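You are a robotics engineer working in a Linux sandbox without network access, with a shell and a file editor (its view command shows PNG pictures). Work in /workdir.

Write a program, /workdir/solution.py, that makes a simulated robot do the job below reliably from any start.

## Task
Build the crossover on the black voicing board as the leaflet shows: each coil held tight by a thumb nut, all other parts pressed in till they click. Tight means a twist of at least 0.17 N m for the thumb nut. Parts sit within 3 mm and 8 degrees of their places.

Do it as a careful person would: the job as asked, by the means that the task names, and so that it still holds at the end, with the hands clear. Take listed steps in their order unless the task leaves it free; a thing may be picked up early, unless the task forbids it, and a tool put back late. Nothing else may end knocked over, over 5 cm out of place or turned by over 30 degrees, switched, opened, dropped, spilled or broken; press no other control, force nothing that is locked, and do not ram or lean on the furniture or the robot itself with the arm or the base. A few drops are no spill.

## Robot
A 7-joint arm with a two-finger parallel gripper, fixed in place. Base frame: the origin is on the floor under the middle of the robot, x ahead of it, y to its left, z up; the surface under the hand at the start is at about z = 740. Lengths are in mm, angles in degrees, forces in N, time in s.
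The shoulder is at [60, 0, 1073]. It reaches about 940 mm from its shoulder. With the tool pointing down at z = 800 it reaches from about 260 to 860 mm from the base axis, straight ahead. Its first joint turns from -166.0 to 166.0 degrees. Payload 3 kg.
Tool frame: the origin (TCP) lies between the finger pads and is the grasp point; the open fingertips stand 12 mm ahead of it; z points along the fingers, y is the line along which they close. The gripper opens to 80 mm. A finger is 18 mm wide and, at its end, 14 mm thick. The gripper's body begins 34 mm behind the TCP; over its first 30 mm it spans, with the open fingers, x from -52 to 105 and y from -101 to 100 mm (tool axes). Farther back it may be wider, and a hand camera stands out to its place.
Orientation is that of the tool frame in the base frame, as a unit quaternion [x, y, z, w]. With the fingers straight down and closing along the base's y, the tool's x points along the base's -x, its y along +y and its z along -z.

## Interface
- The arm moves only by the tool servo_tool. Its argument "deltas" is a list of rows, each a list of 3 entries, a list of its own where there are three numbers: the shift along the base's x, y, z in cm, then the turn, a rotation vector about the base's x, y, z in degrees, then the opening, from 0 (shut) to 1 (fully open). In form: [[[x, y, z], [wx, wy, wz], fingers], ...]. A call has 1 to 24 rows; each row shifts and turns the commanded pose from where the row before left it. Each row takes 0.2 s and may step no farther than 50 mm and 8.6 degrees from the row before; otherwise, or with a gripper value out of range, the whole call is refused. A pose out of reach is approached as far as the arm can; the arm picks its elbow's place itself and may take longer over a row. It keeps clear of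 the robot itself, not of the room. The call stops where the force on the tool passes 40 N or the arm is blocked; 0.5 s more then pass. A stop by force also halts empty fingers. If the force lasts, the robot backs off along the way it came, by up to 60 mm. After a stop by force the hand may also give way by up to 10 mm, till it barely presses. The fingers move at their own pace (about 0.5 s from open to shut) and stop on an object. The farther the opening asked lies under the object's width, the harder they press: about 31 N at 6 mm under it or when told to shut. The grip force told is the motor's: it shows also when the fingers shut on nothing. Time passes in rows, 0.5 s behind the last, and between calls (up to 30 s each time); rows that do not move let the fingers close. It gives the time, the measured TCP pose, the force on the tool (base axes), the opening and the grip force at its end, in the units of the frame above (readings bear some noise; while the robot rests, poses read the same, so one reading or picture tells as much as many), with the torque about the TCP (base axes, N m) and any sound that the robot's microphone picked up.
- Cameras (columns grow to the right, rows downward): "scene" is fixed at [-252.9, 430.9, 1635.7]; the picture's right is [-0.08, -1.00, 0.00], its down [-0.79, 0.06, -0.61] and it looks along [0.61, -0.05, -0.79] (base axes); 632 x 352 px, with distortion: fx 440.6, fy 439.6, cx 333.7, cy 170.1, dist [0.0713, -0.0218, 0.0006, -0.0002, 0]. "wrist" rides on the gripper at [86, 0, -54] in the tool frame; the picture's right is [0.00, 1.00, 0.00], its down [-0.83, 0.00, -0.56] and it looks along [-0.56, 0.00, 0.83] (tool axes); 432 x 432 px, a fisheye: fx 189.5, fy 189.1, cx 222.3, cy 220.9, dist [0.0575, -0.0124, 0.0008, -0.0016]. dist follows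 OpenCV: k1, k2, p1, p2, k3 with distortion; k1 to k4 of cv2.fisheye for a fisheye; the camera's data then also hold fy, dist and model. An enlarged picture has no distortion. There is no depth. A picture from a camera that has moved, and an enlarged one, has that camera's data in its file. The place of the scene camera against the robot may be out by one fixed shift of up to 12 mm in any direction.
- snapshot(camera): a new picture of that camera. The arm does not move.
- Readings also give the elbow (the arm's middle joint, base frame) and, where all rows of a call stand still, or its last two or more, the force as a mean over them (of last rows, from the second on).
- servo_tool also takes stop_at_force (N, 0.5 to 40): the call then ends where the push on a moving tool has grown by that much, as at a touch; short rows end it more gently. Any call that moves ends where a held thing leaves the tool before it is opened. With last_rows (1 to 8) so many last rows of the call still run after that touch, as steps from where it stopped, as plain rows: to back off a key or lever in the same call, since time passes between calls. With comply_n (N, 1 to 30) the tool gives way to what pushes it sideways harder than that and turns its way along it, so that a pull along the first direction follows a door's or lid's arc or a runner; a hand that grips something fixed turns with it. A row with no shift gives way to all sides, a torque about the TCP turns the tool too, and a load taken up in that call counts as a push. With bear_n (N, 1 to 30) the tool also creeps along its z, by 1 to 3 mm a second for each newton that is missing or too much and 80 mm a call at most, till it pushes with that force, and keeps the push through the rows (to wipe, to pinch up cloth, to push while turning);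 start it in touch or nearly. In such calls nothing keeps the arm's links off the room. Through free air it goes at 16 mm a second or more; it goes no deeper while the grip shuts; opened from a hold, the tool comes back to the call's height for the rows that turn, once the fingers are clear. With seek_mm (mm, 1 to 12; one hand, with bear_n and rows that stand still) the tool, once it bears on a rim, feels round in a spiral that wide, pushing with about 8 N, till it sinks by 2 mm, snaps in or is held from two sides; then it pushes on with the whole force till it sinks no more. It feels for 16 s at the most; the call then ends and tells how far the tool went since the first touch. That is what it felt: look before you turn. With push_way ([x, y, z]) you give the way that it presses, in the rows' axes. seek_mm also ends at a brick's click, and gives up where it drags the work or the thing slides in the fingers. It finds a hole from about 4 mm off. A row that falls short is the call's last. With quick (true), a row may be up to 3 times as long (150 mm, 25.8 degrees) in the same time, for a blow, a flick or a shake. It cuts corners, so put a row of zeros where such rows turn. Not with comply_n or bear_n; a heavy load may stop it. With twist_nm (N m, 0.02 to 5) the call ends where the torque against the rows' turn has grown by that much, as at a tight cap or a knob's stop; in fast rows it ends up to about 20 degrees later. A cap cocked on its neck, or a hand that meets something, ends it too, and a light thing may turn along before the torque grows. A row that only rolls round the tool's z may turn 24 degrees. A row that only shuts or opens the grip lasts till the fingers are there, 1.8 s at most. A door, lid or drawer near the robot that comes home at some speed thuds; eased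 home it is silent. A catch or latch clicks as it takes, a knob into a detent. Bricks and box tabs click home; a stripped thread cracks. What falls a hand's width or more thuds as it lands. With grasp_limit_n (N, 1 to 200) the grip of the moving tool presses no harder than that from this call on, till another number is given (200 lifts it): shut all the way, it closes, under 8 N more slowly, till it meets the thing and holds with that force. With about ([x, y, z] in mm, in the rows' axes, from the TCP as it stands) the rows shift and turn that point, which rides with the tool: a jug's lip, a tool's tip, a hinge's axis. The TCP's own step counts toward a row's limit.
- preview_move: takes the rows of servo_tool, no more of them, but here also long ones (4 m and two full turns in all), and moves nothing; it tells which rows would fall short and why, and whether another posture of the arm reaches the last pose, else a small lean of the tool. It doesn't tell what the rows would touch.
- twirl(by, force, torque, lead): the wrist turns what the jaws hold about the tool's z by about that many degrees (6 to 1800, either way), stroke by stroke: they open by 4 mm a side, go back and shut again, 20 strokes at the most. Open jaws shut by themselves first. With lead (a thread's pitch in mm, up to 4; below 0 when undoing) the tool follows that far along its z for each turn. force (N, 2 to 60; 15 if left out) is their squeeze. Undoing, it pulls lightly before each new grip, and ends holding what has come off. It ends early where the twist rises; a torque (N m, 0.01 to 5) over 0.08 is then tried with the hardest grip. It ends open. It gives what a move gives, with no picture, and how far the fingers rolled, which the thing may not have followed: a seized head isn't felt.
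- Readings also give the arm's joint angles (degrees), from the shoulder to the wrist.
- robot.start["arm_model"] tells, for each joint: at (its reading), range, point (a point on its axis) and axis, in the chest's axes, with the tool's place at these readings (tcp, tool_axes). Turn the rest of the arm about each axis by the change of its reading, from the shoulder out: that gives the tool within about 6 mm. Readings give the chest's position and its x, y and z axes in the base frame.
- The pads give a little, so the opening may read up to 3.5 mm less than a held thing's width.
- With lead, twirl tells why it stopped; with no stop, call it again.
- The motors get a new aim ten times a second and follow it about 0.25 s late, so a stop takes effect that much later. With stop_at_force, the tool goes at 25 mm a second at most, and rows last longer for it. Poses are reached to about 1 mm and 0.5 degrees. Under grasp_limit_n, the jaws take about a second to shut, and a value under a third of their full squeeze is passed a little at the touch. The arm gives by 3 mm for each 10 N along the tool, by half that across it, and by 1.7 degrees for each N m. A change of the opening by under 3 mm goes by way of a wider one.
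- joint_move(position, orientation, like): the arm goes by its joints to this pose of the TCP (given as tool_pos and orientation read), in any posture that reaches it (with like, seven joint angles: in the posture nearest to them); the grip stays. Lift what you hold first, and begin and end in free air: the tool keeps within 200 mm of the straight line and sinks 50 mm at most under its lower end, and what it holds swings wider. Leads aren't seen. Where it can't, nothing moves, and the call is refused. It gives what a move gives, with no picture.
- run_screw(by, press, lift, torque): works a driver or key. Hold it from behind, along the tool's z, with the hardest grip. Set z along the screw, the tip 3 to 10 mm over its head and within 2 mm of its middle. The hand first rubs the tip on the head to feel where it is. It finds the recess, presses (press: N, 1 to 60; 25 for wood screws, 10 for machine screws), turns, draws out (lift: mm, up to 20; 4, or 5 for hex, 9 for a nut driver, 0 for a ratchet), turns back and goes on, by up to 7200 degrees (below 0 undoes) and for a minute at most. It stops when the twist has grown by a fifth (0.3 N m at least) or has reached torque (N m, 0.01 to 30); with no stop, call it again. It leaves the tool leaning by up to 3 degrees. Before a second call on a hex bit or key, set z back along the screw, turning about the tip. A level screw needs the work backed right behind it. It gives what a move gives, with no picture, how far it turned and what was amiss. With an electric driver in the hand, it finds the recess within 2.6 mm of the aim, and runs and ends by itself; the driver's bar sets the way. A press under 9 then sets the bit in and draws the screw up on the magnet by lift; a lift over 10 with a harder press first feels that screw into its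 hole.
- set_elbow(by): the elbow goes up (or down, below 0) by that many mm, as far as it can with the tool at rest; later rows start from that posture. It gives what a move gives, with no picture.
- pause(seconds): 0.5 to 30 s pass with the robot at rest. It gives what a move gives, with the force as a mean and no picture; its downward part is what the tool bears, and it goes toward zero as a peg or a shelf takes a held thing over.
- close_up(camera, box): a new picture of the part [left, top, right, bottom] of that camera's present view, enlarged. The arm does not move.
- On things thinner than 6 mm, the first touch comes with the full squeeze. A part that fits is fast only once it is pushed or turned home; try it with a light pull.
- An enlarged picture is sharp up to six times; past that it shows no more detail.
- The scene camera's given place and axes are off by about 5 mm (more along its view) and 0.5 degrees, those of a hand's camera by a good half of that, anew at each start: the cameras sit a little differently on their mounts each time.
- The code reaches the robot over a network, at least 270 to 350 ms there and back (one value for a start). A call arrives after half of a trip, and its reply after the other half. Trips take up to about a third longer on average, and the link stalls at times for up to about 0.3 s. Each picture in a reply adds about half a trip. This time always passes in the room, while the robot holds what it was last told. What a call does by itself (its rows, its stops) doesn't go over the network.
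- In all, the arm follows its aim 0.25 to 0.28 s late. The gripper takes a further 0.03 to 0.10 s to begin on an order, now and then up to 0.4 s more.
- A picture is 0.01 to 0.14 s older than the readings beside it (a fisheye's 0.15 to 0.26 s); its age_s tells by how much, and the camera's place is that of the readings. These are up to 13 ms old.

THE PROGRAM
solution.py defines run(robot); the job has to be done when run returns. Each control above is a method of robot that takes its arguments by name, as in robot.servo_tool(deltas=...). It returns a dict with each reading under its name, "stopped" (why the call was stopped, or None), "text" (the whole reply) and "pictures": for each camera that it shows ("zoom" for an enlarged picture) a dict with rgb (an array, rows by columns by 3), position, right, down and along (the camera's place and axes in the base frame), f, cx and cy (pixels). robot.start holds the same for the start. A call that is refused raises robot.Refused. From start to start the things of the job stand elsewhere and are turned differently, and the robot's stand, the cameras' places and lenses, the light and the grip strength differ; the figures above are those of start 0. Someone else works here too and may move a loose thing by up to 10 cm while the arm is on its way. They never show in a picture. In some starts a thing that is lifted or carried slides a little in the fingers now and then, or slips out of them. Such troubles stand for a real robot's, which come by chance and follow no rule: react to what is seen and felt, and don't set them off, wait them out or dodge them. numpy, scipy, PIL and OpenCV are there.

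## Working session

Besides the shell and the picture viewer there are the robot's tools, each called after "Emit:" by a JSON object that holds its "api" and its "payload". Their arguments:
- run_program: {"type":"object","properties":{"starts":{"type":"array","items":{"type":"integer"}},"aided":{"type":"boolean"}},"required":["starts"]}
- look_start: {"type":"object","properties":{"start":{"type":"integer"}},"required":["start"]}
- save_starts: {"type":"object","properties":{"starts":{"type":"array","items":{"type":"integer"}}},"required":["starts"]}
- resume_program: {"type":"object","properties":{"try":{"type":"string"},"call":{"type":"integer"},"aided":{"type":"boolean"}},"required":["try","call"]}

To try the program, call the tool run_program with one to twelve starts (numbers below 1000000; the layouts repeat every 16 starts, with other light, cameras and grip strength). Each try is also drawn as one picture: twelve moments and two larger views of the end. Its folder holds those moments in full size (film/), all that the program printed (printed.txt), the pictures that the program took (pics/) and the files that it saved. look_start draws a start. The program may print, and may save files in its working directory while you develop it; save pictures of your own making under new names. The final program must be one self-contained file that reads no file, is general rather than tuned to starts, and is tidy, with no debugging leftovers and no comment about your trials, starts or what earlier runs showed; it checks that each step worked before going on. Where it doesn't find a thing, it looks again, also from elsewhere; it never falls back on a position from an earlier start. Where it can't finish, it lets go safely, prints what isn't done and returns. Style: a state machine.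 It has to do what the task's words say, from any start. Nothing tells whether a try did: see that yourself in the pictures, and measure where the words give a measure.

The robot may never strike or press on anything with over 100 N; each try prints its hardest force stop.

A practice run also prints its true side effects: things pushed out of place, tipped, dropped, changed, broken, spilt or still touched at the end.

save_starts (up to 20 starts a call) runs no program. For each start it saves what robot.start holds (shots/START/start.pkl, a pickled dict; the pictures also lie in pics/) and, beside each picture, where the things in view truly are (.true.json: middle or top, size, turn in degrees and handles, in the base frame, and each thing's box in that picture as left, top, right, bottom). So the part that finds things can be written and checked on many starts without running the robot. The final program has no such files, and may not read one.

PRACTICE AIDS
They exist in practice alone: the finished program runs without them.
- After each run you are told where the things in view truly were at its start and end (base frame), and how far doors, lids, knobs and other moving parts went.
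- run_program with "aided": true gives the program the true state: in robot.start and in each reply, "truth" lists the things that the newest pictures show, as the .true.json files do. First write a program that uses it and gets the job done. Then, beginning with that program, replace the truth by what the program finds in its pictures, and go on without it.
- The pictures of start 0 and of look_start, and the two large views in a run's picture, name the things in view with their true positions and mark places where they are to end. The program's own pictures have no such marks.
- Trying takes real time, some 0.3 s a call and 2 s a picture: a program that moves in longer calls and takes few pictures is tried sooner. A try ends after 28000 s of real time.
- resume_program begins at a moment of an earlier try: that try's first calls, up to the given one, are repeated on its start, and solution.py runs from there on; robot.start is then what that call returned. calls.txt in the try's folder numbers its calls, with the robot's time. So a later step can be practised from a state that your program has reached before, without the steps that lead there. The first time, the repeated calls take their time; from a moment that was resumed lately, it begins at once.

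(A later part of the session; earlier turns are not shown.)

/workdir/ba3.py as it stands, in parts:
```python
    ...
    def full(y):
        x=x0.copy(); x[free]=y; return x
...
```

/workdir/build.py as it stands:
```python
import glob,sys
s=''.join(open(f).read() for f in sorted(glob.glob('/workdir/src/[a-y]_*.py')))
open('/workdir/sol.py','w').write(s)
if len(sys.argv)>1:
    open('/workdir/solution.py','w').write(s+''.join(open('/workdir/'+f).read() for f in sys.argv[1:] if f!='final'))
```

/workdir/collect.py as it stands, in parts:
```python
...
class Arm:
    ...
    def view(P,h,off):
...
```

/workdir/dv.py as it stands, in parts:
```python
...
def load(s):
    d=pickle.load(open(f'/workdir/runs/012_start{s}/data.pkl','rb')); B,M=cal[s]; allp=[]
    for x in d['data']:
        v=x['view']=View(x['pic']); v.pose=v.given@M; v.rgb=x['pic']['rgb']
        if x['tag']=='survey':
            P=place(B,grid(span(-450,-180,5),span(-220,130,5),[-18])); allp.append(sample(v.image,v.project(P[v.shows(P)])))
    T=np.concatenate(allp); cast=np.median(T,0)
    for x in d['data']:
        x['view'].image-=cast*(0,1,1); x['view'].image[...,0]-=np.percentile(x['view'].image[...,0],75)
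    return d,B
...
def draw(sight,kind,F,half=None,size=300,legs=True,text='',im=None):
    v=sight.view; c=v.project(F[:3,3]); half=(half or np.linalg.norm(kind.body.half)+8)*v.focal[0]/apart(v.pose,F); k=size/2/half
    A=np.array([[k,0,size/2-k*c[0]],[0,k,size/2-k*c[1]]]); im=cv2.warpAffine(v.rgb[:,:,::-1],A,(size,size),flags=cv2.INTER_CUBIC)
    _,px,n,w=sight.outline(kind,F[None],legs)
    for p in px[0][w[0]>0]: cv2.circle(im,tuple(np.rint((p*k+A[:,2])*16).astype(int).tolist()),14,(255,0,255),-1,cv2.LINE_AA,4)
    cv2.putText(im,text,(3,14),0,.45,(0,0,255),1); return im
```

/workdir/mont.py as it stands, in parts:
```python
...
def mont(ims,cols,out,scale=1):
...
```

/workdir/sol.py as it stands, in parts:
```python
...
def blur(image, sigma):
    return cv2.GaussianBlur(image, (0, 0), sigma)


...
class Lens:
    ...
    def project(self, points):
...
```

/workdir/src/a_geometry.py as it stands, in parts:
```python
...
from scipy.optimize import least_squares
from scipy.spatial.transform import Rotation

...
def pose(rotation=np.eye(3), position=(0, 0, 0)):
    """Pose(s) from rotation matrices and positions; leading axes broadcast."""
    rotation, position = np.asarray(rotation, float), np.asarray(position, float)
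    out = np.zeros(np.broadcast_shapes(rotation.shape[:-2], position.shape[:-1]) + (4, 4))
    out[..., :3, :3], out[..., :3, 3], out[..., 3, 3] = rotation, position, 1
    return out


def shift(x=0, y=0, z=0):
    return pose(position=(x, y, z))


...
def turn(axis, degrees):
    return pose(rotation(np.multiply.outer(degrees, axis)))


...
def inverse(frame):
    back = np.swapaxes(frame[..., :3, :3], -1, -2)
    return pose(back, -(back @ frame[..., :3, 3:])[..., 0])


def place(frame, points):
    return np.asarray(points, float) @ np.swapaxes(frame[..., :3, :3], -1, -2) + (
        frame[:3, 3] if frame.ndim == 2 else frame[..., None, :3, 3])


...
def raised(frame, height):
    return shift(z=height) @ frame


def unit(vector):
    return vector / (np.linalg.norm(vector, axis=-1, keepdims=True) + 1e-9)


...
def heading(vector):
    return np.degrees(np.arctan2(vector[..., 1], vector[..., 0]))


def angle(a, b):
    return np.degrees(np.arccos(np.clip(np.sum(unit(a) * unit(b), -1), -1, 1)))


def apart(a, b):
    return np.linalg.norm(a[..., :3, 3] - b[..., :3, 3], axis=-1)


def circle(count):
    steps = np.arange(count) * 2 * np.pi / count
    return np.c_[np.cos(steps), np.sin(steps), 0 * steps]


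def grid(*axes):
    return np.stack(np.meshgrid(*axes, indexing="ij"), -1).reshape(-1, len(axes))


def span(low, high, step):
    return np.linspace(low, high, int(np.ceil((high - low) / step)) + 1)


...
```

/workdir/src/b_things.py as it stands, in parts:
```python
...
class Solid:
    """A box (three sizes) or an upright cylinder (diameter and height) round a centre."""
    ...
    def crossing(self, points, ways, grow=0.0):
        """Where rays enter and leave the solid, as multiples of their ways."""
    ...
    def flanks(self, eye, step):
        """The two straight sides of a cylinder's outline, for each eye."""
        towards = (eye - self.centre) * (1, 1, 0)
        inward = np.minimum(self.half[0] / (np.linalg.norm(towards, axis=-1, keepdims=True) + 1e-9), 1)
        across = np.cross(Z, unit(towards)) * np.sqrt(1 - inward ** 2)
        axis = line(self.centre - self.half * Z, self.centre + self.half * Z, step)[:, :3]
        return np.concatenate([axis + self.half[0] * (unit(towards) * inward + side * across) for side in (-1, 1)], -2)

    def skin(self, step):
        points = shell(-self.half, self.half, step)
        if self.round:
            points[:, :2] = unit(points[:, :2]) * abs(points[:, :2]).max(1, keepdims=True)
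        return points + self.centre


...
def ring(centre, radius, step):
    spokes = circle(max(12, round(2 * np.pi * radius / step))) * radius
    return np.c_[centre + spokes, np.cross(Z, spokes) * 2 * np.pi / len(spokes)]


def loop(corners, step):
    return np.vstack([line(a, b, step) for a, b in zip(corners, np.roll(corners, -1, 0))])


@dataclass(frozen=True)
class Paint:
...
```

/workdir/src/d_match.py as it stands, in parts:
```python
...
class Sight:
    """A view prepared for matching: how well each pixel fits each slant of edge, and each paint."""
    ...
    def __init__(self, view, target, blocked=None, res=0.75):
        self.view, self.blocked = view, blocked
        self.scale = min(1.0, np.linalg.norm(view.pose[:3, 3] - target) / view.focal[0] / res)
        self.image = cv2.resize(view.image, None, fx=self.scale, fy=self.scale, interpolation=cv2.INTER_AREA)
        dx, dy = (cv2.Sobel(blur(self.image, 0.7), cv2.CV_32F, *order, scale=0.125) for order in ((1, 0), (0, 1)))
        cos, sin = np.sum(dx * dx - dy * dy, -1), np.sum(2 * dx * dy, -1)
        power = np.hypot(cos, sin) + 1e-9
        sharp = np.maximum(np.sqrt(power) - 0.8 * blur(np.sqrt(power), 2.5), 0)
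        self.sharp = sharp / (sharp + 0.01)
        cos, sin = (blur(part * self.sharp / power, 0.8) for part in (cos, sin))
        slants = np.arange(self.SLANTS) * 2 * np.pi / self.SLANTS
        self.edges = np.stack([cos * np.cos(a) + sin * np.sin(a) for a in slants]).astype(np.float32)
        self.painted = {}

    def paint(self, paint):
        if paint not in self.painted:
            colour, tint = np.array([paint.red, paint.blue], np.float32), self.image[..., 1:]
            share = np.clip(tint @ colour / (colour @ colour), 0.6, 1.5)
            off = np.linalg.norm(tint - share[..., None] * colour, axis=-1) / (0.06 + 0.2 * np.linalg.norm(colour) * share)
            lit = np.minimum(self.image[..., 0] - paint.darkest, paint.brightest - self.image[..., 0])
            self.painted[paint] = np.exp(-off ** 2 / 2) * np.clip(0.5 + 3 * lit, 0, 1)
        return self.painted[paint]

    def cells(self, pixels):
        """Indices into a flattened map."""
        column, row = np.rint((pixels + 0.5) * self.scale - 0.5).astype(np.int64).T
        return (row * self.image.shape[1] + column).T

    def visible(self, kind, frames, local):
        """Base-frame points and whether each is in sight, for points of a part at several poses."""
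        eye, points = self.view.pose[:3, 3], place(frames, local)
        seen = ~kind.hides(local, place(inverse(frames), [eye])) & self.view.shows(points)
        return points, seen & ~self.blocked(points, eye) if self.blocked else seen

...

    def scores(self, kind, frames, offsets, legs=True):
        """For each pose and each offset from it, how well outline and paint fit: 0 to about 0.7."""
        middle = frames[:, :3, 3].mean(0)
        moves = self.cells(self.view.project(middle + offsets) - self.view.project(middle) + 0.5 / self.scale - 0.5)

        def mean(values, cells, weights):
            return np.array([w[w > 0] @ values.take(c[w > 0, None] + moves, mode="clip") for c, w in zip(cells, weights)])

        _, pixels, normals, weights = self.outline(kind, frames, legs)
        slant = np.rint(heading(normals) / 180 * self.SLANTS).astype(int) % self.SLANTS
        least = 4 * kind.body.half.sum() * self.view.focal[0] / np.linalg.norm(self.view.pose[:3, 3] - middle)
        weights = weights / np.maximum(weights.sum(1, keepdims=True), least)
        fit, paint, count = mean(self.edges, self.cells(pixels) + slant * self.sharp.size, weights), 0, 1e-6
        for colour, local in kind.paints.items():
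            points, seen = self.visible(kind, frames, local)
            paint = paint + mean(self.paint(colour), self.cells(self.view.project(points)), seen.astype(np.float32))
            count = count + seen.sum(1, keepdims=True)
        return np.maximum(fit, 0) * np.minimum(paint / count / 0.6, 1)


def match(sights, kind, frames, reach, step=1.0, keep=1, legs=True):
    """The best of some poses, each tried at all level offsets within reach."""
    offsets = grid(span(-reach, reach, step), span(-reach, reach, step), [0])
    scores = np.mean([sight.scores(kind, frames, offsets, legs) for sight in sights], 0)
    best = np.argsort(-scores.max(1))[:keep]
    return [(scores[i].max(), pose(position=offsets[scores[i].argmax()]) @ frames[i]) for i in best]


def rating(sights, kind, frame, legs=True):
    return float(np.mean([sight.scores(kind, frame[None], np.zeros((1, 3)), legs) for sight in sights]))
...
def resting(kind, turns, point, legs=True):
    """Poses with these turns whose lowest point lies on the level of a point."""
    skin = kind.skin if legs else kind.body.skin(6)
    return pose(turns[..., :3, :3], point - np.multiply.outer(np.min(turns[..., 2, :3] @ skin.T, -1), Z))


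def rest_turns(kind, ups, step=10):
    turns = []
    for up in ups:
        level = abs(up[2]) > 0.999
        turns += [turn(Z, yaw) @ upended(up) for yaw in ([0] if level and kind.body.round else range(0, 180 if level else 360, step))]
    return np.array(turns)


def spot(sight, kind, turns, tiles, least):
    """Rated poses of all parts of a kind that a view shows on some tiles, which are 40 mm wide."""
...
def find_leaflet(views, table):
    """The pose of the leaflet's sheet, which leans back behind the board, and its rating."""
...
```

View /workdir/tmp/a.png

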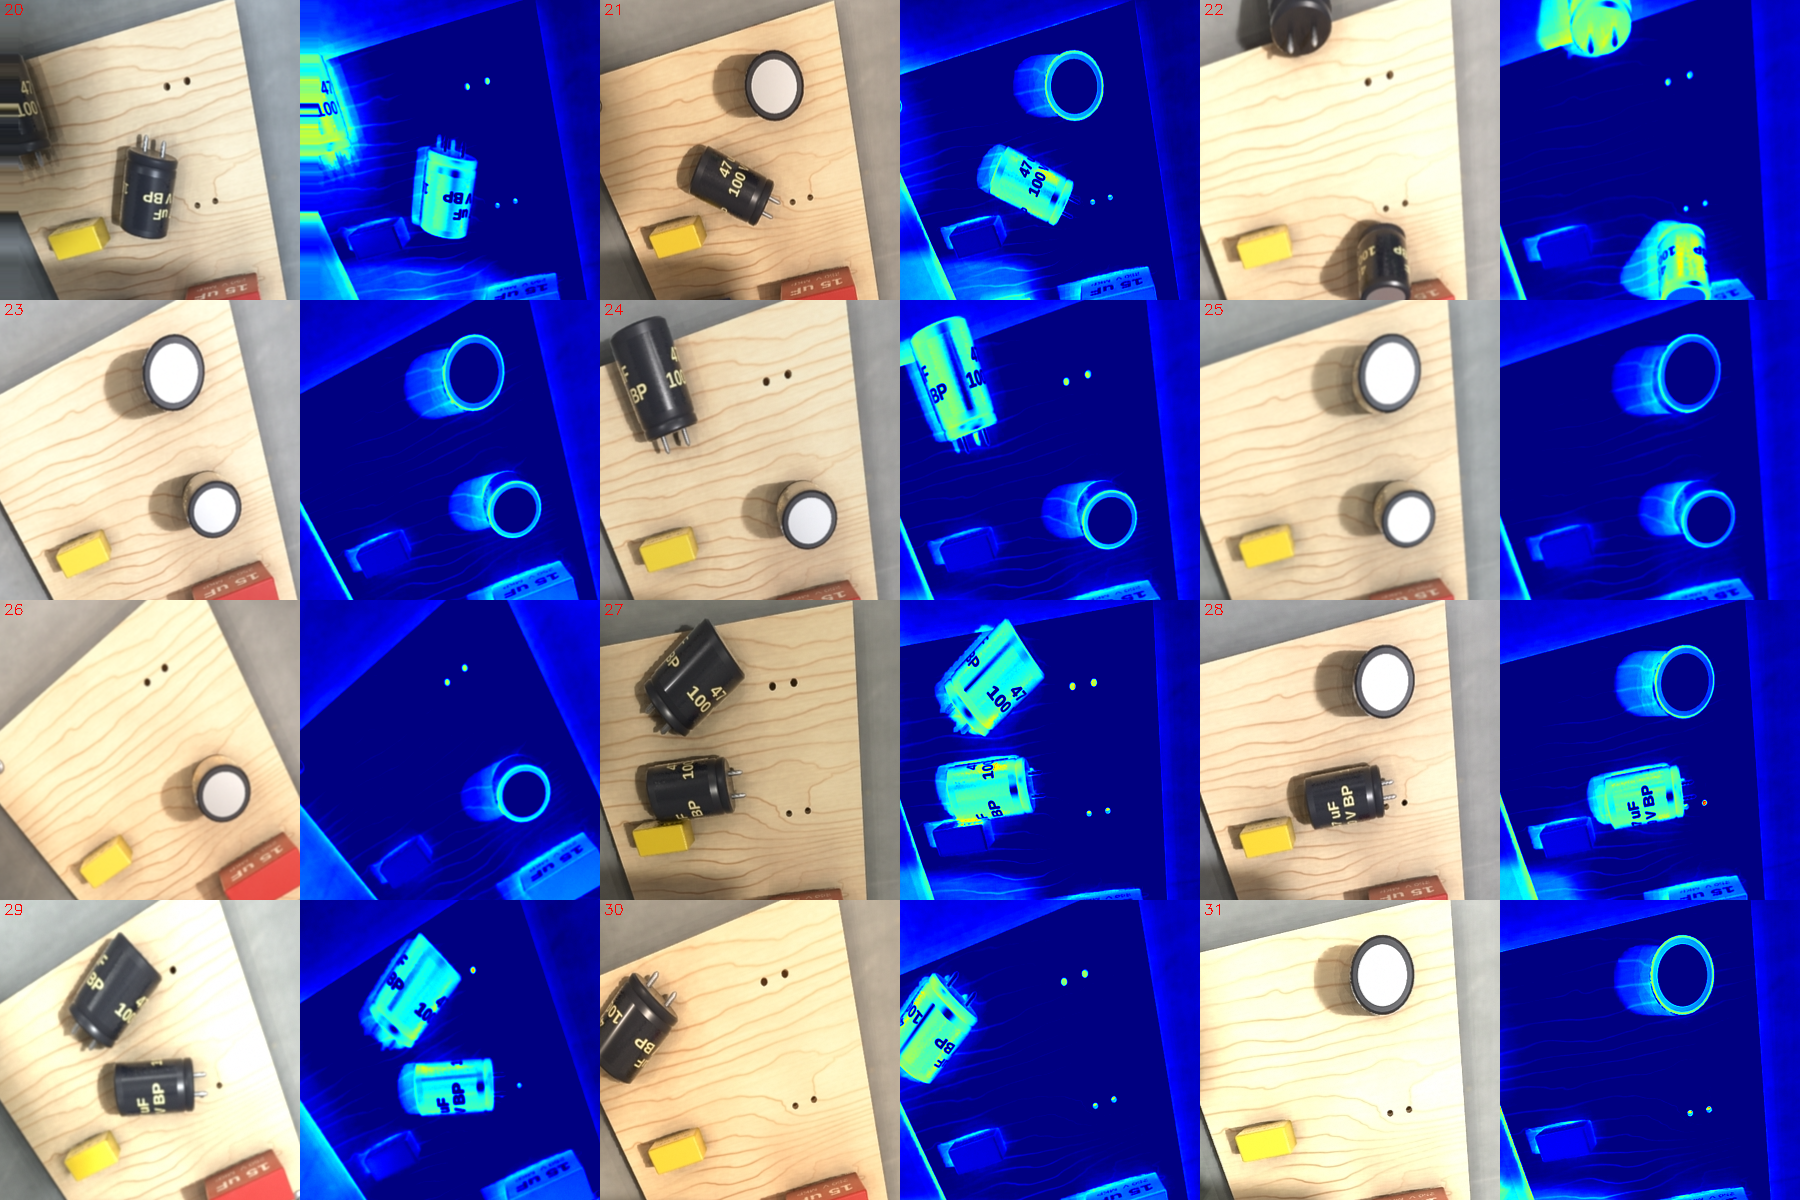

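```bash
cd /workdir && python3 - <<'E'
s=open('src/b_things.py').read()
a=s.index("@dataclass(frozen=True)"); 
s=s[:a]+'''def patch(points, normals):
    """Points on a part's surface, each followed by the normal there."""
    return np.c_[points, np.broadcast_to(normals, np.shape(points))]


def faces(solid, step):
    """Patches all over a box, away from its edges."""
    points = solid.skin(step) - solid.centre
    outer = abs(points) > solid.half - 0.1
    return patch(points + solid.centre, np.sign(points) * outer)[outer.sum(1) == 1]


def belt(radius, heights):
    return np.vstack([patch(circle(16) * radius + Z * z, circle(16)) for z in heights])


def lids(radii, heights):
    return np.vstack([patch(circle(12) * r + Z * z, Z * np.sign(z)) for r in radii for z in heights])


@dataclass(frozen=True)
class Paint:
    """Log ratios of red and of blue to green, against the table's; dark paint is darker than all around it."""
    red: float
    blue: float
    dark: bool = False


PRINT = "print"
COPPER, BRASS, BLACK = Paint(0.6, -0.42), Paint(0.2, -0.9), Paint(0.01, 0.02, dark=True)
LEG = 7


@dataclass(eq=False)
class Kind:
    """What one sort of part looks like. Its frame lies in the middle of the body, z up as it sits on the board."""
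    name: str
    body: Solid
    solids: list
    paints: dict
    marks: list
    rests: tuple = (Z,)     # the directions that may point up when it lies still
    pitch: float = 0        # between its two legs, if it has any

    def __post_init__(self):
        self.step = np.clip(self.body.half.sum() / 16, 2, 8)
        self.legs = [Solid((2, LEG), (side * self.pitch / 2, 0, -self.body.half[2] - LEG / 2))
                     for side in (-1, 1) if self.pitch]
        self.edges = np.vstack([edge for solid in self.solids for edge in solid.edges(self.step)] + self.marks)
        self.hull = self.body.skin(2 * self.step)
        self.skin = np.vstack([self.hull] + [leg.skin(4) for leg in self.legs])
        self.spins = self.body.round and not self.pitch

    def outline(self, eye, legs):
        """Points and pieces of the edges, for eyes given in the part's frame."""
        edges = [np.broadcast_to(self.edges, (len(eye),) + self.edges.shape)]
        for solid in self.solids + self.legs * legs:
            if solid.round and solid.half[2] > 1.5:
                points = solid.flanks(eye, self.step)
                edges.append(np.concatenate([points, 0 * points + 4 * solid.half * Z / points.shape[1]], -1))
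        edges = np.concatenate(edges, 1)
        return edges[..., :3], edges[..., 3:]

    def hides(self, points, eye):
        return np.any([solid.hides(points, eye) for solid in self.solids], 0)


def coil(name, diameter, height, paint):
    ends = (-height / 2, height / 2)
    flanges = [Solid((diameter, 2), Z * (z - np.sign(z))) for z in ends]
    winding = Solid((diameter - 5.6, height - 4))
    return Kind(name, Solid((diameter, height)), flanges + [winding],
                {paint: lids((0.2 * diameter, 0.4 * diameter), ends), COPPER: belt(winding.half[0], (-height / 5, 0))},
                [ring(Z * z, 3.5, 1) for z in ends], (Z, X))


def resistor(name, paint):
    seams = [loop([(x, -5.8, -5.8), (x, 5.8, -5.8), (x, 5.8, 5.8), (x, -5.8, 5.8)], 2.5) for x in (-22, 22)]
    label = patch(grid(span(-14, 14, 2), [0], [6]), Z)
    return Kind(name, Solid((56, 12, 12)), [Solid((55.4, 11.6, 11.6))],
                {paint: faces(Solid((44, 12, 12)), 4), PRINT: label}, seams, (Z, Y, -Z))


def terminal():
    screws = [ring((x, 0, 12), 3.5, 1.5) for x in (-5.2, 5.2)]
    mouths = [loop([(x - 3, y, 0), (x + 3, y, 0), (x + 3, y, 7), (x - 3, y, 7)], 2) for x in (-5.1, 5.1) for y in (-7, 7)]
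    body = Solid((22, 14, 24))
    plastic = faces(body, 2.5)
    x, y, z = plastic[:, :3].T
    bare = ~((abs(abs(x) - 5.1) < 4) & np.where(z > 11, abs(y) < 4, abs(z - 3.5) < 4))
    return Kind("terminal block", body, [Solid((21.5, 13.5, 23.5))], {Paint(-0.6, -0.38): plastic[bare][::2]},
                screws + mouths, (Z, Y, X, -Z))


def thumb_nut():
    knurl, collar = Solid((24.3, 8.6), Z * 2.4), Solid((14, 5), -Z * 4.5)
    return Kind("thumb nut", Solid((25, 14)), [knurl, collar],
                {BRASS: np.vstack([lids((4, 10), (7, -2)), belt(12.2, (0, 2, 4))])},
                [ring(Z * z, 4.3, 1.5) for z in (-7, 7)], (Z, -Z, X))


def box_capacitor(name, size, pitch, paint):
    body = Solid(size)
    return Kind(name, body, [Solid(np.subtract(size, 0.6))], {paint: faces(body, 5)}, [], (Z, Y, X, -Z), pitch)


def round_capacitor():
    sleeve = np.vstack([belt(12.5, (-16, -10, 0, 10, 16)), lids((11,), (19,)), lids((4, 9), (-19,))])
    return Kind("round capacitor", Solid((25, 38)), [Solid((24.8, 37.2))], {BLACK: sleeve},
                [ring(Z * 19, 9.9, 2)], (Z, Y, -Z), 10)


def leaflet():
    sheet = Solid((423, 307, 1), (0, 153.5, -0.5))
    panels = ([(79, 12, 0), (191, 12, 0), (191, 81, 0), (79, 81, 0)], [(-61, 39, 0), (43, 9, 0), (62, 62, 0), (-38, 91, 0)])
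    return Kind("leaflet", sheet, [sheet], {Paint(0.02, -0.04): faces(sheet, 30)}, [loop(p, 6) for p in panels])


# ---------------------------------------------------------------- the bench and the leaflet's steps

BOARD = (320, 200, 18)
RINGS = ((-108, 60, 29.6), (-25, 60, 24.6), (45, 60, 19.6))                     # u, v, radius
SOCKETS = ((-75, -6, 44, 22, 30), (-8, -6, 34, 18, 22.5), (50, -6, 28, 15, 15),  # u, v, length, width, pitch
           (122, 62, 24, 18, 10), (122, 2, 24, 18, 10))
FRAMES = {"LOW": (-136, -2), "IN": (-136, -52), "HIGH": (136, -56)}
CLIPS = ((-68, -68), (2, -68), (72, -68))
SOCKET_TOP, FRAME_TOP, CLIP_TOP, STUD_OVER_COIL = 8, 9, 13, 12.5
TRAY = Solid((140, 170, 15), (274, 25, -10.5))
TABLE = ((-490, -240), (465, 330))                                               # the working area's corners
TEST_GEAR = Solid((260, 700, 95), (-635, 100, 29.5))

WHITE_RESISTOR = resistor("white resistor", Paint(0.01, -0.01))
GREEN_RESISTOR = resistor("green resistor", Paint(-0.27, -0.2))
TERMINAL, NUT, ROUND_CAPACITOR = terminal(), thumb_nut(), round_capacitor()
COILS = (coil("cream coil", 56, 26, Paint(0.04, -0.13)), coil("orange coil", 46, 22, Paint(0.42, -0.5)),
         coil("grey coil", 36, 19, Paint(-0.01, 0.02)))
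BOX_CAPACITORS = (box_capacitor("red capacitor", (42, 20, 32), 30, Paint(0.8, -0.04)),
                  box_capacitor("blue capacitor", (32, 16, 26), 22.5, Paint(-0.32, 0.48)),
                  box_capacitor("yellow capacitor", (26, 13, 21), 15, Paint(0.1, -0.95)))
KINDS = (WHITE_RESISTOR, GREEN_RESISTOR, TERMINAL, NUT, ROUND_CAPACITOR, *COILS, *BOX_CAPACITORS)
LEAFLET, LEAFLET_LEAN = leaflet(), 30


@dataclass(eq=False)
class Slot:
    """A part's place on the board; entry is how far above its seat the part first meets its holder."""
    name: str
    kind: Kind
    u: float
    v: float
    floor: float
    entry: float

    def seat(self, board):
        return board @ shift(self.u, self.v, self.floor + self.kind.body.half[2])


def leaflet_steps():
    """All places, in the order of the leaflet's steps."""
    resistors = (WHITE_RESISTOR, GREEN_RESISTOR, WHITE_RESISTOR)
    studs = [(f"L{i + 1}", kind, u, v, 2 * kind.body.half[2]) for i, (kind, (u, v, _)) in enumerate(zip(COILS, RINGS))]
    capacitors = BOX_CAPACITORS + (ROUND_CAPACITOR,) * 2
    return ([Slot(f"R{i + 1}", kind, *at, 4, CLIP_TOP - 4) for i, (kind, at) in enumerate(zip(resistors, CLIPS))]
            + [Slot(name, TERMINAL, *at, 0, FRAME_TOP) for name, at in FRAMES.items()]
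            + [Slot(name, kind, u, v, 0, height + STUD_OVER_COIL) for name, kind, u, v, height in studs]
            + [Slot(name, NUT, u, v, height, STUD_OVER_COIL) for name, _, u, v, height in studs]
            + [Slot(f"C{i + 1}", kind, *at[:2], SOCKET_TOP, LEG) for i, (kind, at) in enumerate(zip(capacitors, SOCKETS))])


def fixtures():
    """All that is fixed to the bench, in the board's frame."""
    def block(u, v, *size):
        return Solid(size, (u, v, size[-1] / 2))

    return ([Solid(BOARD, -Z * BOARD[2] / 2), TRAY, TEST_GEAR]
            + [block(u, v, length, width, SOCKET_TOP) for u, v, length, width, _ in SOCKETS]
            + [block(u, v, 28, 20, FRAME_TOP) for u, v in FRAMES.values()]
            + [block(u + side * 26, v, 10, 20, CLIP_TOP) for u, v in CLIPS for side in (-1, 1)]
            + [block(u, v, 6, 2 * kind.body.half[2] + STUD_OVER_COIL) for kind, (u, v, _) in zip(COILS, RINGS)])


CAMERA = pose(np.array([[0, 1, 0], [-0.8269, 0, -0.5623], [-0.5623, 0, 0.8269]]).T, (86, 0, -54))
PAD = ((-9, 9), (-10, 12))      # the extent of a finger pad along the tool's x and z
PALM = -34


def finger_solids(opening):
    return [Solid((width, thickness, high - low), (0, side * (opening + thickness) / 2, (low + high) / 2))
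            for side in (-1, 1) for width, thickness, low, high in ((18, 14, -6, 12), (20, 19, -16, -6), (22, 24, PALM, -16))]


HAND_BODY = (Solid((48, 202, 40), (0, 0, -54)), Solid((66, 214, 46), (0, 0, -92)), Solid((34, 42, 42), (-36, 0, -65)))
CAMERA_BODY = np.vstack([place(CAMERA, Solid((32, 30, 30), -Z * 19).skin(6)), Solid((70, 18, 30), (60, 0, -88)).skin(9)])
WRIST = np.vstack([Solid((184, 55), -Z * 137).skin(25), Solid((124, 140), -Z * 230).skin(25)])
'''
open('src/b_things.py','w').write(s)

s=open('src/d_match.py').read()
a=s.index("    def paint(self"); b=s.index("    def cells(")
s=s[:a]+'''    def paint(self, paint):
        if paint not in self.painted:
            colour, tint = np.array([paint.red, paint.blue], np.float32), self.image[..., 1:]
            share = np.clip(tint @ colour / (colour @ colour), 0.6, 1.5)
            spread = (0.16 if paint.dark else 0.06) + 0.2 * np.linalg.norm(colour) * share
            fit = np.exp(-np.sum((tint - share[..., None] * colour) ** 2, -1) / spread ** 2 / 2)
            if paint.dark:
                depth = cv2.morphologyEx(blur(self.image[..., 0], 1), cv2.MORPH_BLACKHAT, np.ones((57, 57), np.uint8))
                fit *= np.clip((depth - 0.55) / 0.3, 0, 1)
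            self.painted[paint] = fit
        return self.painted[paint]

'''+s[b:]
s=s.replace("self.painted = {}","self.painted = {PRINT: np.clip((blur(self.sharp, 1.5) - 0.2) / 0.2, 0, 1)}")
a=s.index("    def scores(self"); b=s.index("def match(")
s=s[:a]+'''    def scores(self, kind, frames, offsets, legs=True):
        """For each pose and each offset from it, how well all four sides and all paints fit: 0 to about 0.8."""
        eye, middle = self.view.pose[:3, 3], frames[:, :3, 3].mean(0)
        moves = self.cells(self.view.project(middle + offsets) - self.view.project(middle) + 0.5 / self.scale - 0.5)

        def sums(values, cells, weights):
            return np.array([w[..., used] @ values.take(c[used, None] + moves, mode="clip") for c, w, used
                             in zip(cells, weights.astype(np.float32), weights.any(1))])

        _, pixels, normals, weights = self.outline(kind, frames, legs)
        outward = heading(normals) + 180 * (np.sum(normals * (pixels - self.view.project(frames[:, None, :3, 3])), -1) < 0)
        main = np.angle(np.sum(weights * np.exp(4j * np.radians(outward)), 1, keepdims=True), deg=True) / 4
        weights = weights[:, None] * (np.rint((outward - main) / 90)[:, None] % 4 == np.arange(4)[:, None])
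        weights *= np.linalg.norm(eye - middle) / self.view.focal[0]
        slant = np.rint(outward / 180 * self.SLANTS).astype(int) % self.SLANTS
        lengths = weights.sum(2, keepdims=True) + 1e-6
        sides = np.maximum(sums(self.edges, self.cells(pixels) + slant * self.sharp.size, weights) / lengths, 0)
        score = np.exp(np.sum(np.log(sides + 0.05) * lengths ** 0.5, 1) / np.sum(lengths ** 0.5, 1)) - 0.05
        score *= np.minimum(lengths.sum(1) / (3 * kind.body.half.sum()), 1)
        for paint, local in kind.paints.items():
            points, seen = self.visible(kind, frames, local[:, :3])
            facing = np.sum(unit(eye - points) * (place(frames, local[:, :3] + local[:, 3:]) - points), -1)
            weights = (seen * np.maximum(facing - 0.2, 0))[:, None]
            share = (sums(self.paint(paint), self.cells(self.view.project(points)), weights) + 0.3) / (weights.sum(2, keepdims=True) + 0.5)
            score *= np.minimum(share[:, 0] / 0.6, 1)
        return score


'''+s[b:]
s=s.replace("skin = kind.skin if legs else kind.body.skin(6)","skin = kind.skin if legs else kind.hull")
open('src/d_match.py','w').write(s)
E
cat > src/e_bench.py <<'E'

# ---------------------------------------------------------------- what stands where

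@dataclass(eq=False)
class Part:
    kind: Kind
    frame: np.ndarray
    score: float = 1.0
    slot: Slot = None

    def gap(self, other):
        """The least distance between this part and another."""
        return cKDTree(place(self.frame, self.kind.skin)).query(place(other.frame, other.kind.skin))[0].min()


class Relief:
    """The height of all things over the bench, on a 1 mm grid in the board's frame."""
    CORNER, SHAPE = np.array([-770, -430]), (1000, 1400)

    def __init__(self, board, heights=None):
        self.board, self.back = board, inverse(board)
        self.heights = np.full(self.SHAPE, -BOARD[2], np.float32) if heights is None else heights

    def stamp(self, solid, frame):
        corners = place(self.back @ frame, solid.centre + solid.half * np.array(list(product((-1, 1), repeat=3))))
        low, high = (np.clip(np.rint(edge(corners[:, :2], 0)) - self.CORNER, 0, np.flip(self.SHAPE) - 1).astype(int)
                     for edge in (np.min, np.max))
        cells = grid(range(low[0], high[0] + 1), range(low[1], high[1] + 1))
        local = inverse(frame) @ self.board
        near, far = solid.crossing(place(local, np.c_[cells + self.CORNER, np.zeros(len(cells))]), -local[:3, 2], 0.2)
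        column, row = cells[near < far].T
        self.heights[row, column] = np.maximum(self.heights[row, column], -near[near < far])

    def widened(self, margin):
        return Relief(self.board, cv2.dilate(self.heights, cv2.getStructuringElement(cv2.MORPH_ELLIPSE, (2 * margin + 1,) * 2)))

    def depth(self, points):
        """How far points, given in the board's frame, lie under the relief."""
        cells = np.clip(np.rint(points[..., :2] - self.CORNER).astype(int), 0, np.flip(self.SHAPE) - 1)
        return self.heights[cells[..., 1], cells[..., 0]] - points[..., 2]

    def sinking(self, frames, cloud):
        """How far a cloud of points must rise at each pose to be clear; below 0 it is clear by that much."""
        return self.depth(place(self.back @ frames, cloud)).max(-1)


class Bench:
    def __init__(self, board):
        self.board, self.leaflet, self.parts = board, None, []
        self.rebuild()

    def rebuild(self):
        self.back, self.table = inverse(self.board), raised(self.board, -BOARD[2])
        self.fixed = Relief(self.board)
        for solid in fixtures():
            self.fixed.stamp(solid, self.board)
        if self.leaflet is None:
            self.fixed.stamp(Solid((900, 307, 400), (0, 153.5, -200)), self.table @ shift(y=110) @ turn(X, 90 - LEAFLET_LEAN))
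        else:
            self.fixed.stamp(Solid((429, 310, 200), (0, 153.5, -98)), self.leaflet)

    def relief(self, without=None):
        relief = Relief(self.board, self.fixed.heights.copy())
        for part in self.parts:
            for solid in [part.kind.body, *part.kind.legs] * (part is not without):
                relief.stamp(solid, part.frame)
        return relief

    def loose(self, kind=None):
        return [part for part in self.parts if part.slot is None and kind in (None, part.kind)]

    def ground(self, points):
        """The points of the table, the tray or the board that lie under some points."""
        local = place(self.back, points) * (1, 1, 0) - Z * BOARD[2]
        for solid in fixtures()[:2]:
            over = (abs(local - solid.centre)[..., :2] < solid.half[:2]).all(-1)
            local[..., 2] = np.where(over, solid.centre[2] + solid.half[2], local[..., 2])
        return place(self.board, local)

    def tiles(self):
        return self.ground(place(self.board, grid(*(span(low + 15, high - 15, 40) for low, high in zip(*TABLE)), [0])))

    def hides(self, points, eye):
        if self.leaflet is None:
            return np.zeros(points.shape[:-1], bool)
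        back = inverse(self.leaflet)
        return LEAFLET.body.hides(place(back, points), place(back, eye), 3)

    def allows(self, kind, frame):
        """Whether a loose part could be there: on the table and inside nothing that is fixed or fitted."""
        at = place(self.back, frame[:3, 3])[:2]
        inside = self.fixed.depth(place(self.back @ frame, kind.hull)) > 5
        fitted = any(apart(frame, part.frame) < part.kind.body.half.min() + 6 for part in self.parts if part.slot)
        return (at > TABLE[0]).all() and (at < TABLE[1]).all() and inside.mean() < 0.08 and not fitted

E
sed -i 's/^from scipy.spatial.transform import Rotation/from scipy.spatial import cKDTree\nfrom scipy.spatial.transform import Rotation/' src/a_geometry.py
sed -i "s/; x\['view'\].image\[...,0\]-=np.percentile(x\['view'\].image\[...,0\],75)//" dv.py
cat >> dv.py <<'E'
def blocker(bench,r):
    back=inverse(pose(Rotation.from_quat(r['orientation']).as_matrix(),r['tool_pos'])); sol_=finger_solids(r['gripper_width'])+list(HAND_BODY[:1])
    return lambda p,e: bench.hides(p,e)|np.any([s.hides(place(back,p),place(back,e),0.5) for s in sol_],0)
E
cat > t_survey.py <<'E'
from dv import *
ims=[]; TP={}; FP={}
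for s in map(int,sys.argv[1:]):
    d,B=load(s); xs=[x for x in d['data'] if x['tag'] in('survey','tray')]; views=[x['view'] for x in xs]
    t0=time.time(); L,r=find_leaflet(views[1:6:2],B@shift(z=-18)); t1=time.time()
    Lb=inverse(B)@L; bench=Bench(B); bench.leaflet=L; bench.rebuild(); tiles=bench.tiles()
    u=place(bench.back,tiles); tiles=tiles[u[:,2]<-1]
    found=[]
    for x in xs:
        v=x['view']; si=Sight(v,np.array([*v.pose[:2,3],740]),blocker(bench,x['r']))
        for k in KINDS:
            found+=[(sc,k,F,si) for sc,F in spot(si,k,rest_turns(k,[Z,Y] if k is ROUND_CAPACITOR else [Z]),tiles,0.17) if bench.allows(k,F)]
    keep=[]
    for sc,k,F,si in sorted(found,key=lambda f:-f[0]):
        if all(Part(k,F).gap(Part(kk,G))>2 or apart(F,G)>k.body.half.min()+kk.body.half.min() for _,kk,G,_ in keep if apart(F,G)<60): keep.append((sc,k,F,si))
    things=[t for t in d['things'] if 'round' not in t['name']]+list(d['rounds'].values()); hit=set(); fp=[]
    for sc,k,F,si in keep:
        j=[i for i,t in enumerate(things) if t['name']==k.name and np.linalg.norm(F[:2,3]-t['centre'][:2])<12]
        if j and j[0] not in hit: hit.add(j[0]); TP.setdefault(k.name,[]).append(sc)
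        else: FP.setdefault(k.name,[]).append(sc); fp.append(k); ims.append((sc,draw(si,k,F,size=190,legs=False,text=f'{s} {k.name[:9]} {sc:.2f}')))
    print(s,round(r,2),Lb[:2,3],heading(Lb[:3,0]).round(1),round(t1-t0,1),round(time.time()-t1,1),'miss',[t['name'] for i,t in enumerate(things) if i not in hit],'fp',len(fp))
for n in TP: print(f'{n:18}',np.sort(TP[n])[:4],np.median(TP[n]).round(2),np.sort(FP.get(n,[]))[::-1][:4])
mont([i for _,i in sorted(ims,key=lambda a:-a[0])[:50]],10,'tmp/a.png')
E
python3 build.py && python3 t_survey.py 20 21 22 23 24 25 26 27 28 29 30 31
```

```text
Still running in the background as job /tmp/bash_jobs.1000/8da6552b5c1b (pid 2940).
```

View /workdir/tmp/a.png

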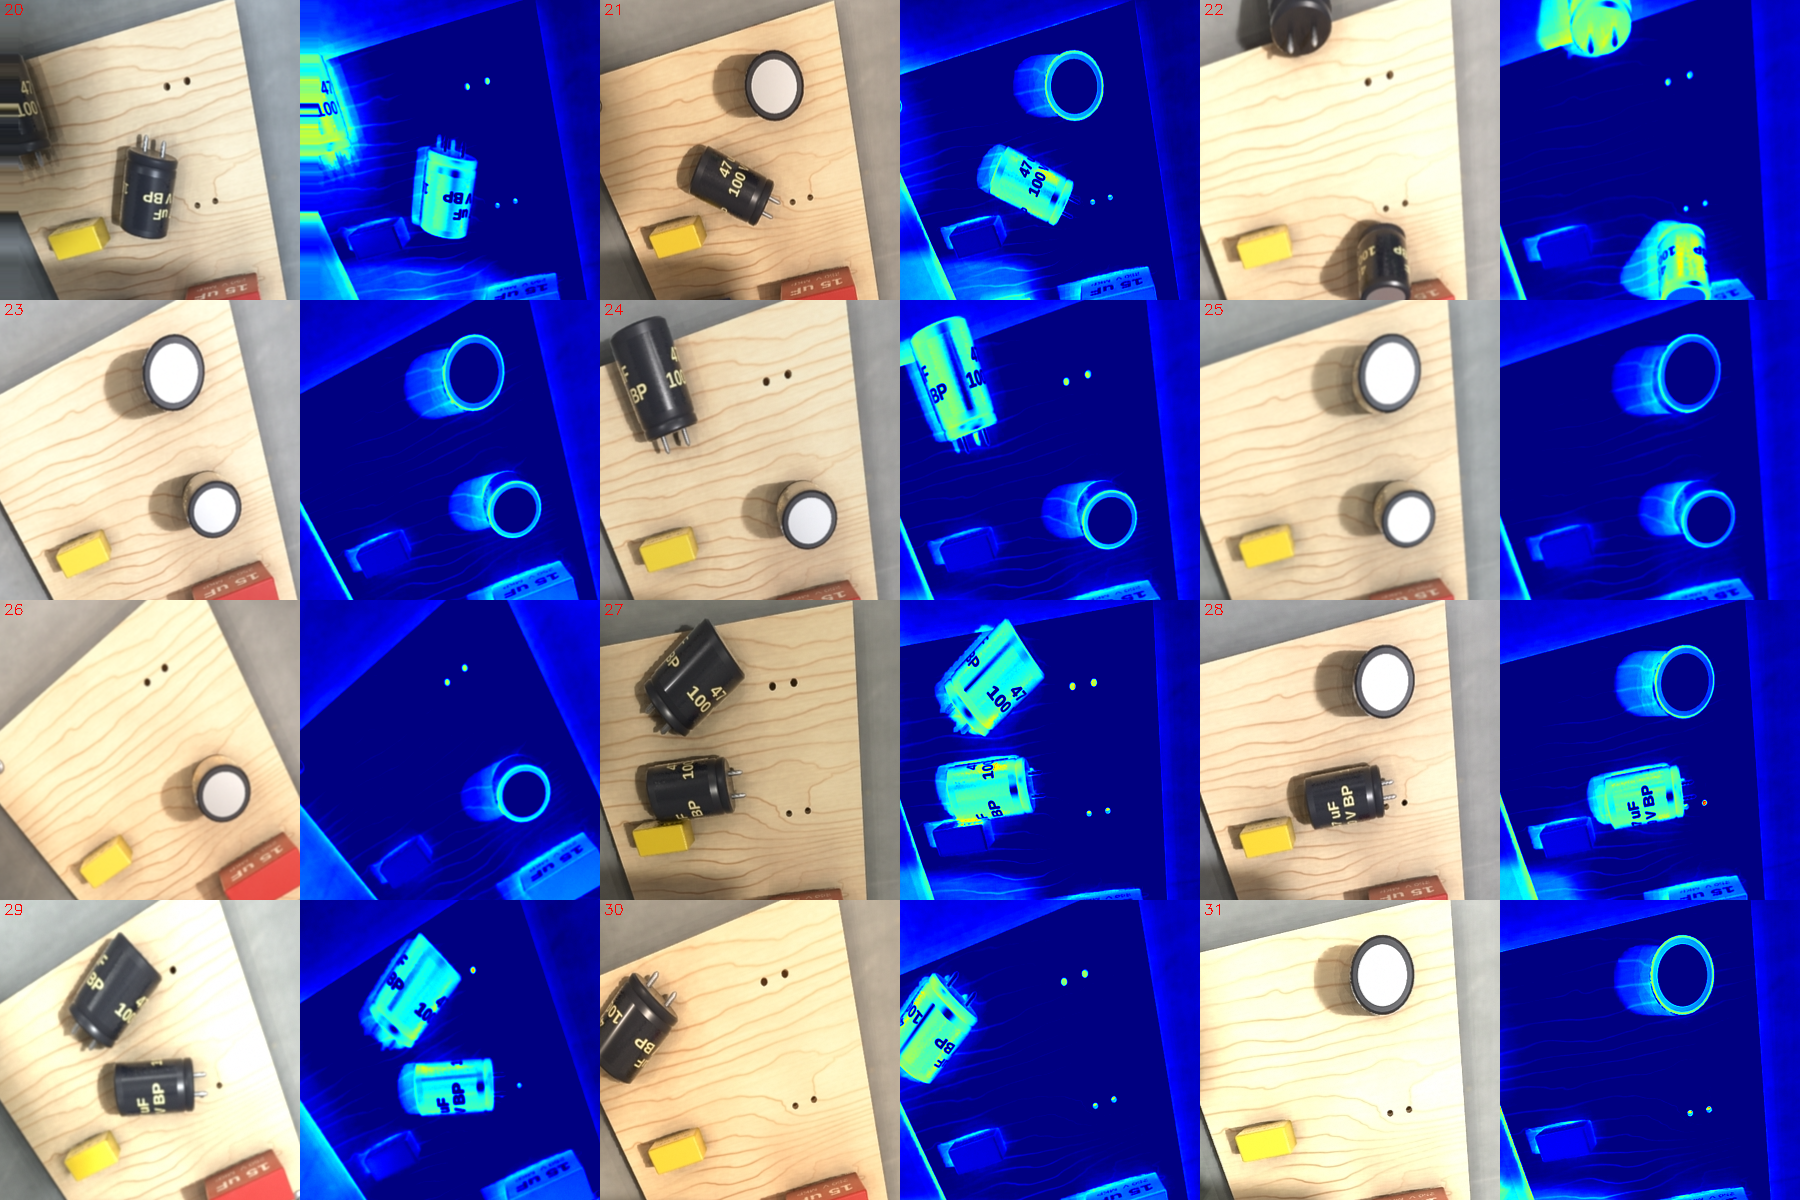

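```bash
cd /workdir; ls; ls src; wc -l src/*; cat /tmp/bash_jobs.1000/8da6552b5c1b/stdout | tail -80; cat /tmp/bash_jobs.1000/8da6552b5c1b/stderr | tail; cat /tmp/bash_jobs.1000/8da6552b5c1b/rc; ps aux | grep python | head
```

```text
ba.py
ba2.py
ba3.py
build.py
coarse.py
collect.py
dev.py
dv.py
lib0.py
lib1.py
mont.py
pics
runs
shots
sol.py
solution.py
src
start0
sweep.py
t_cal.py
t_close.py
t_col.py
t_dims.py
t_survey.py
tmp
a_geometry.py
b_things.py
c_view.py
d_match.py
e_bench.py
  102 src/a_geometry.py
  256 src/b_things.py
  141 src/c_view.py
  157 src/d_match.py
   95 src/e_bench.py
  751 total
agent     3084  0.0  0.0   4320  2668 ?        S    17:38   0:00 grep pythoncat: /tmp/bash_jobs.1000/8da6552b5c1b/rc: No such file or directory
```

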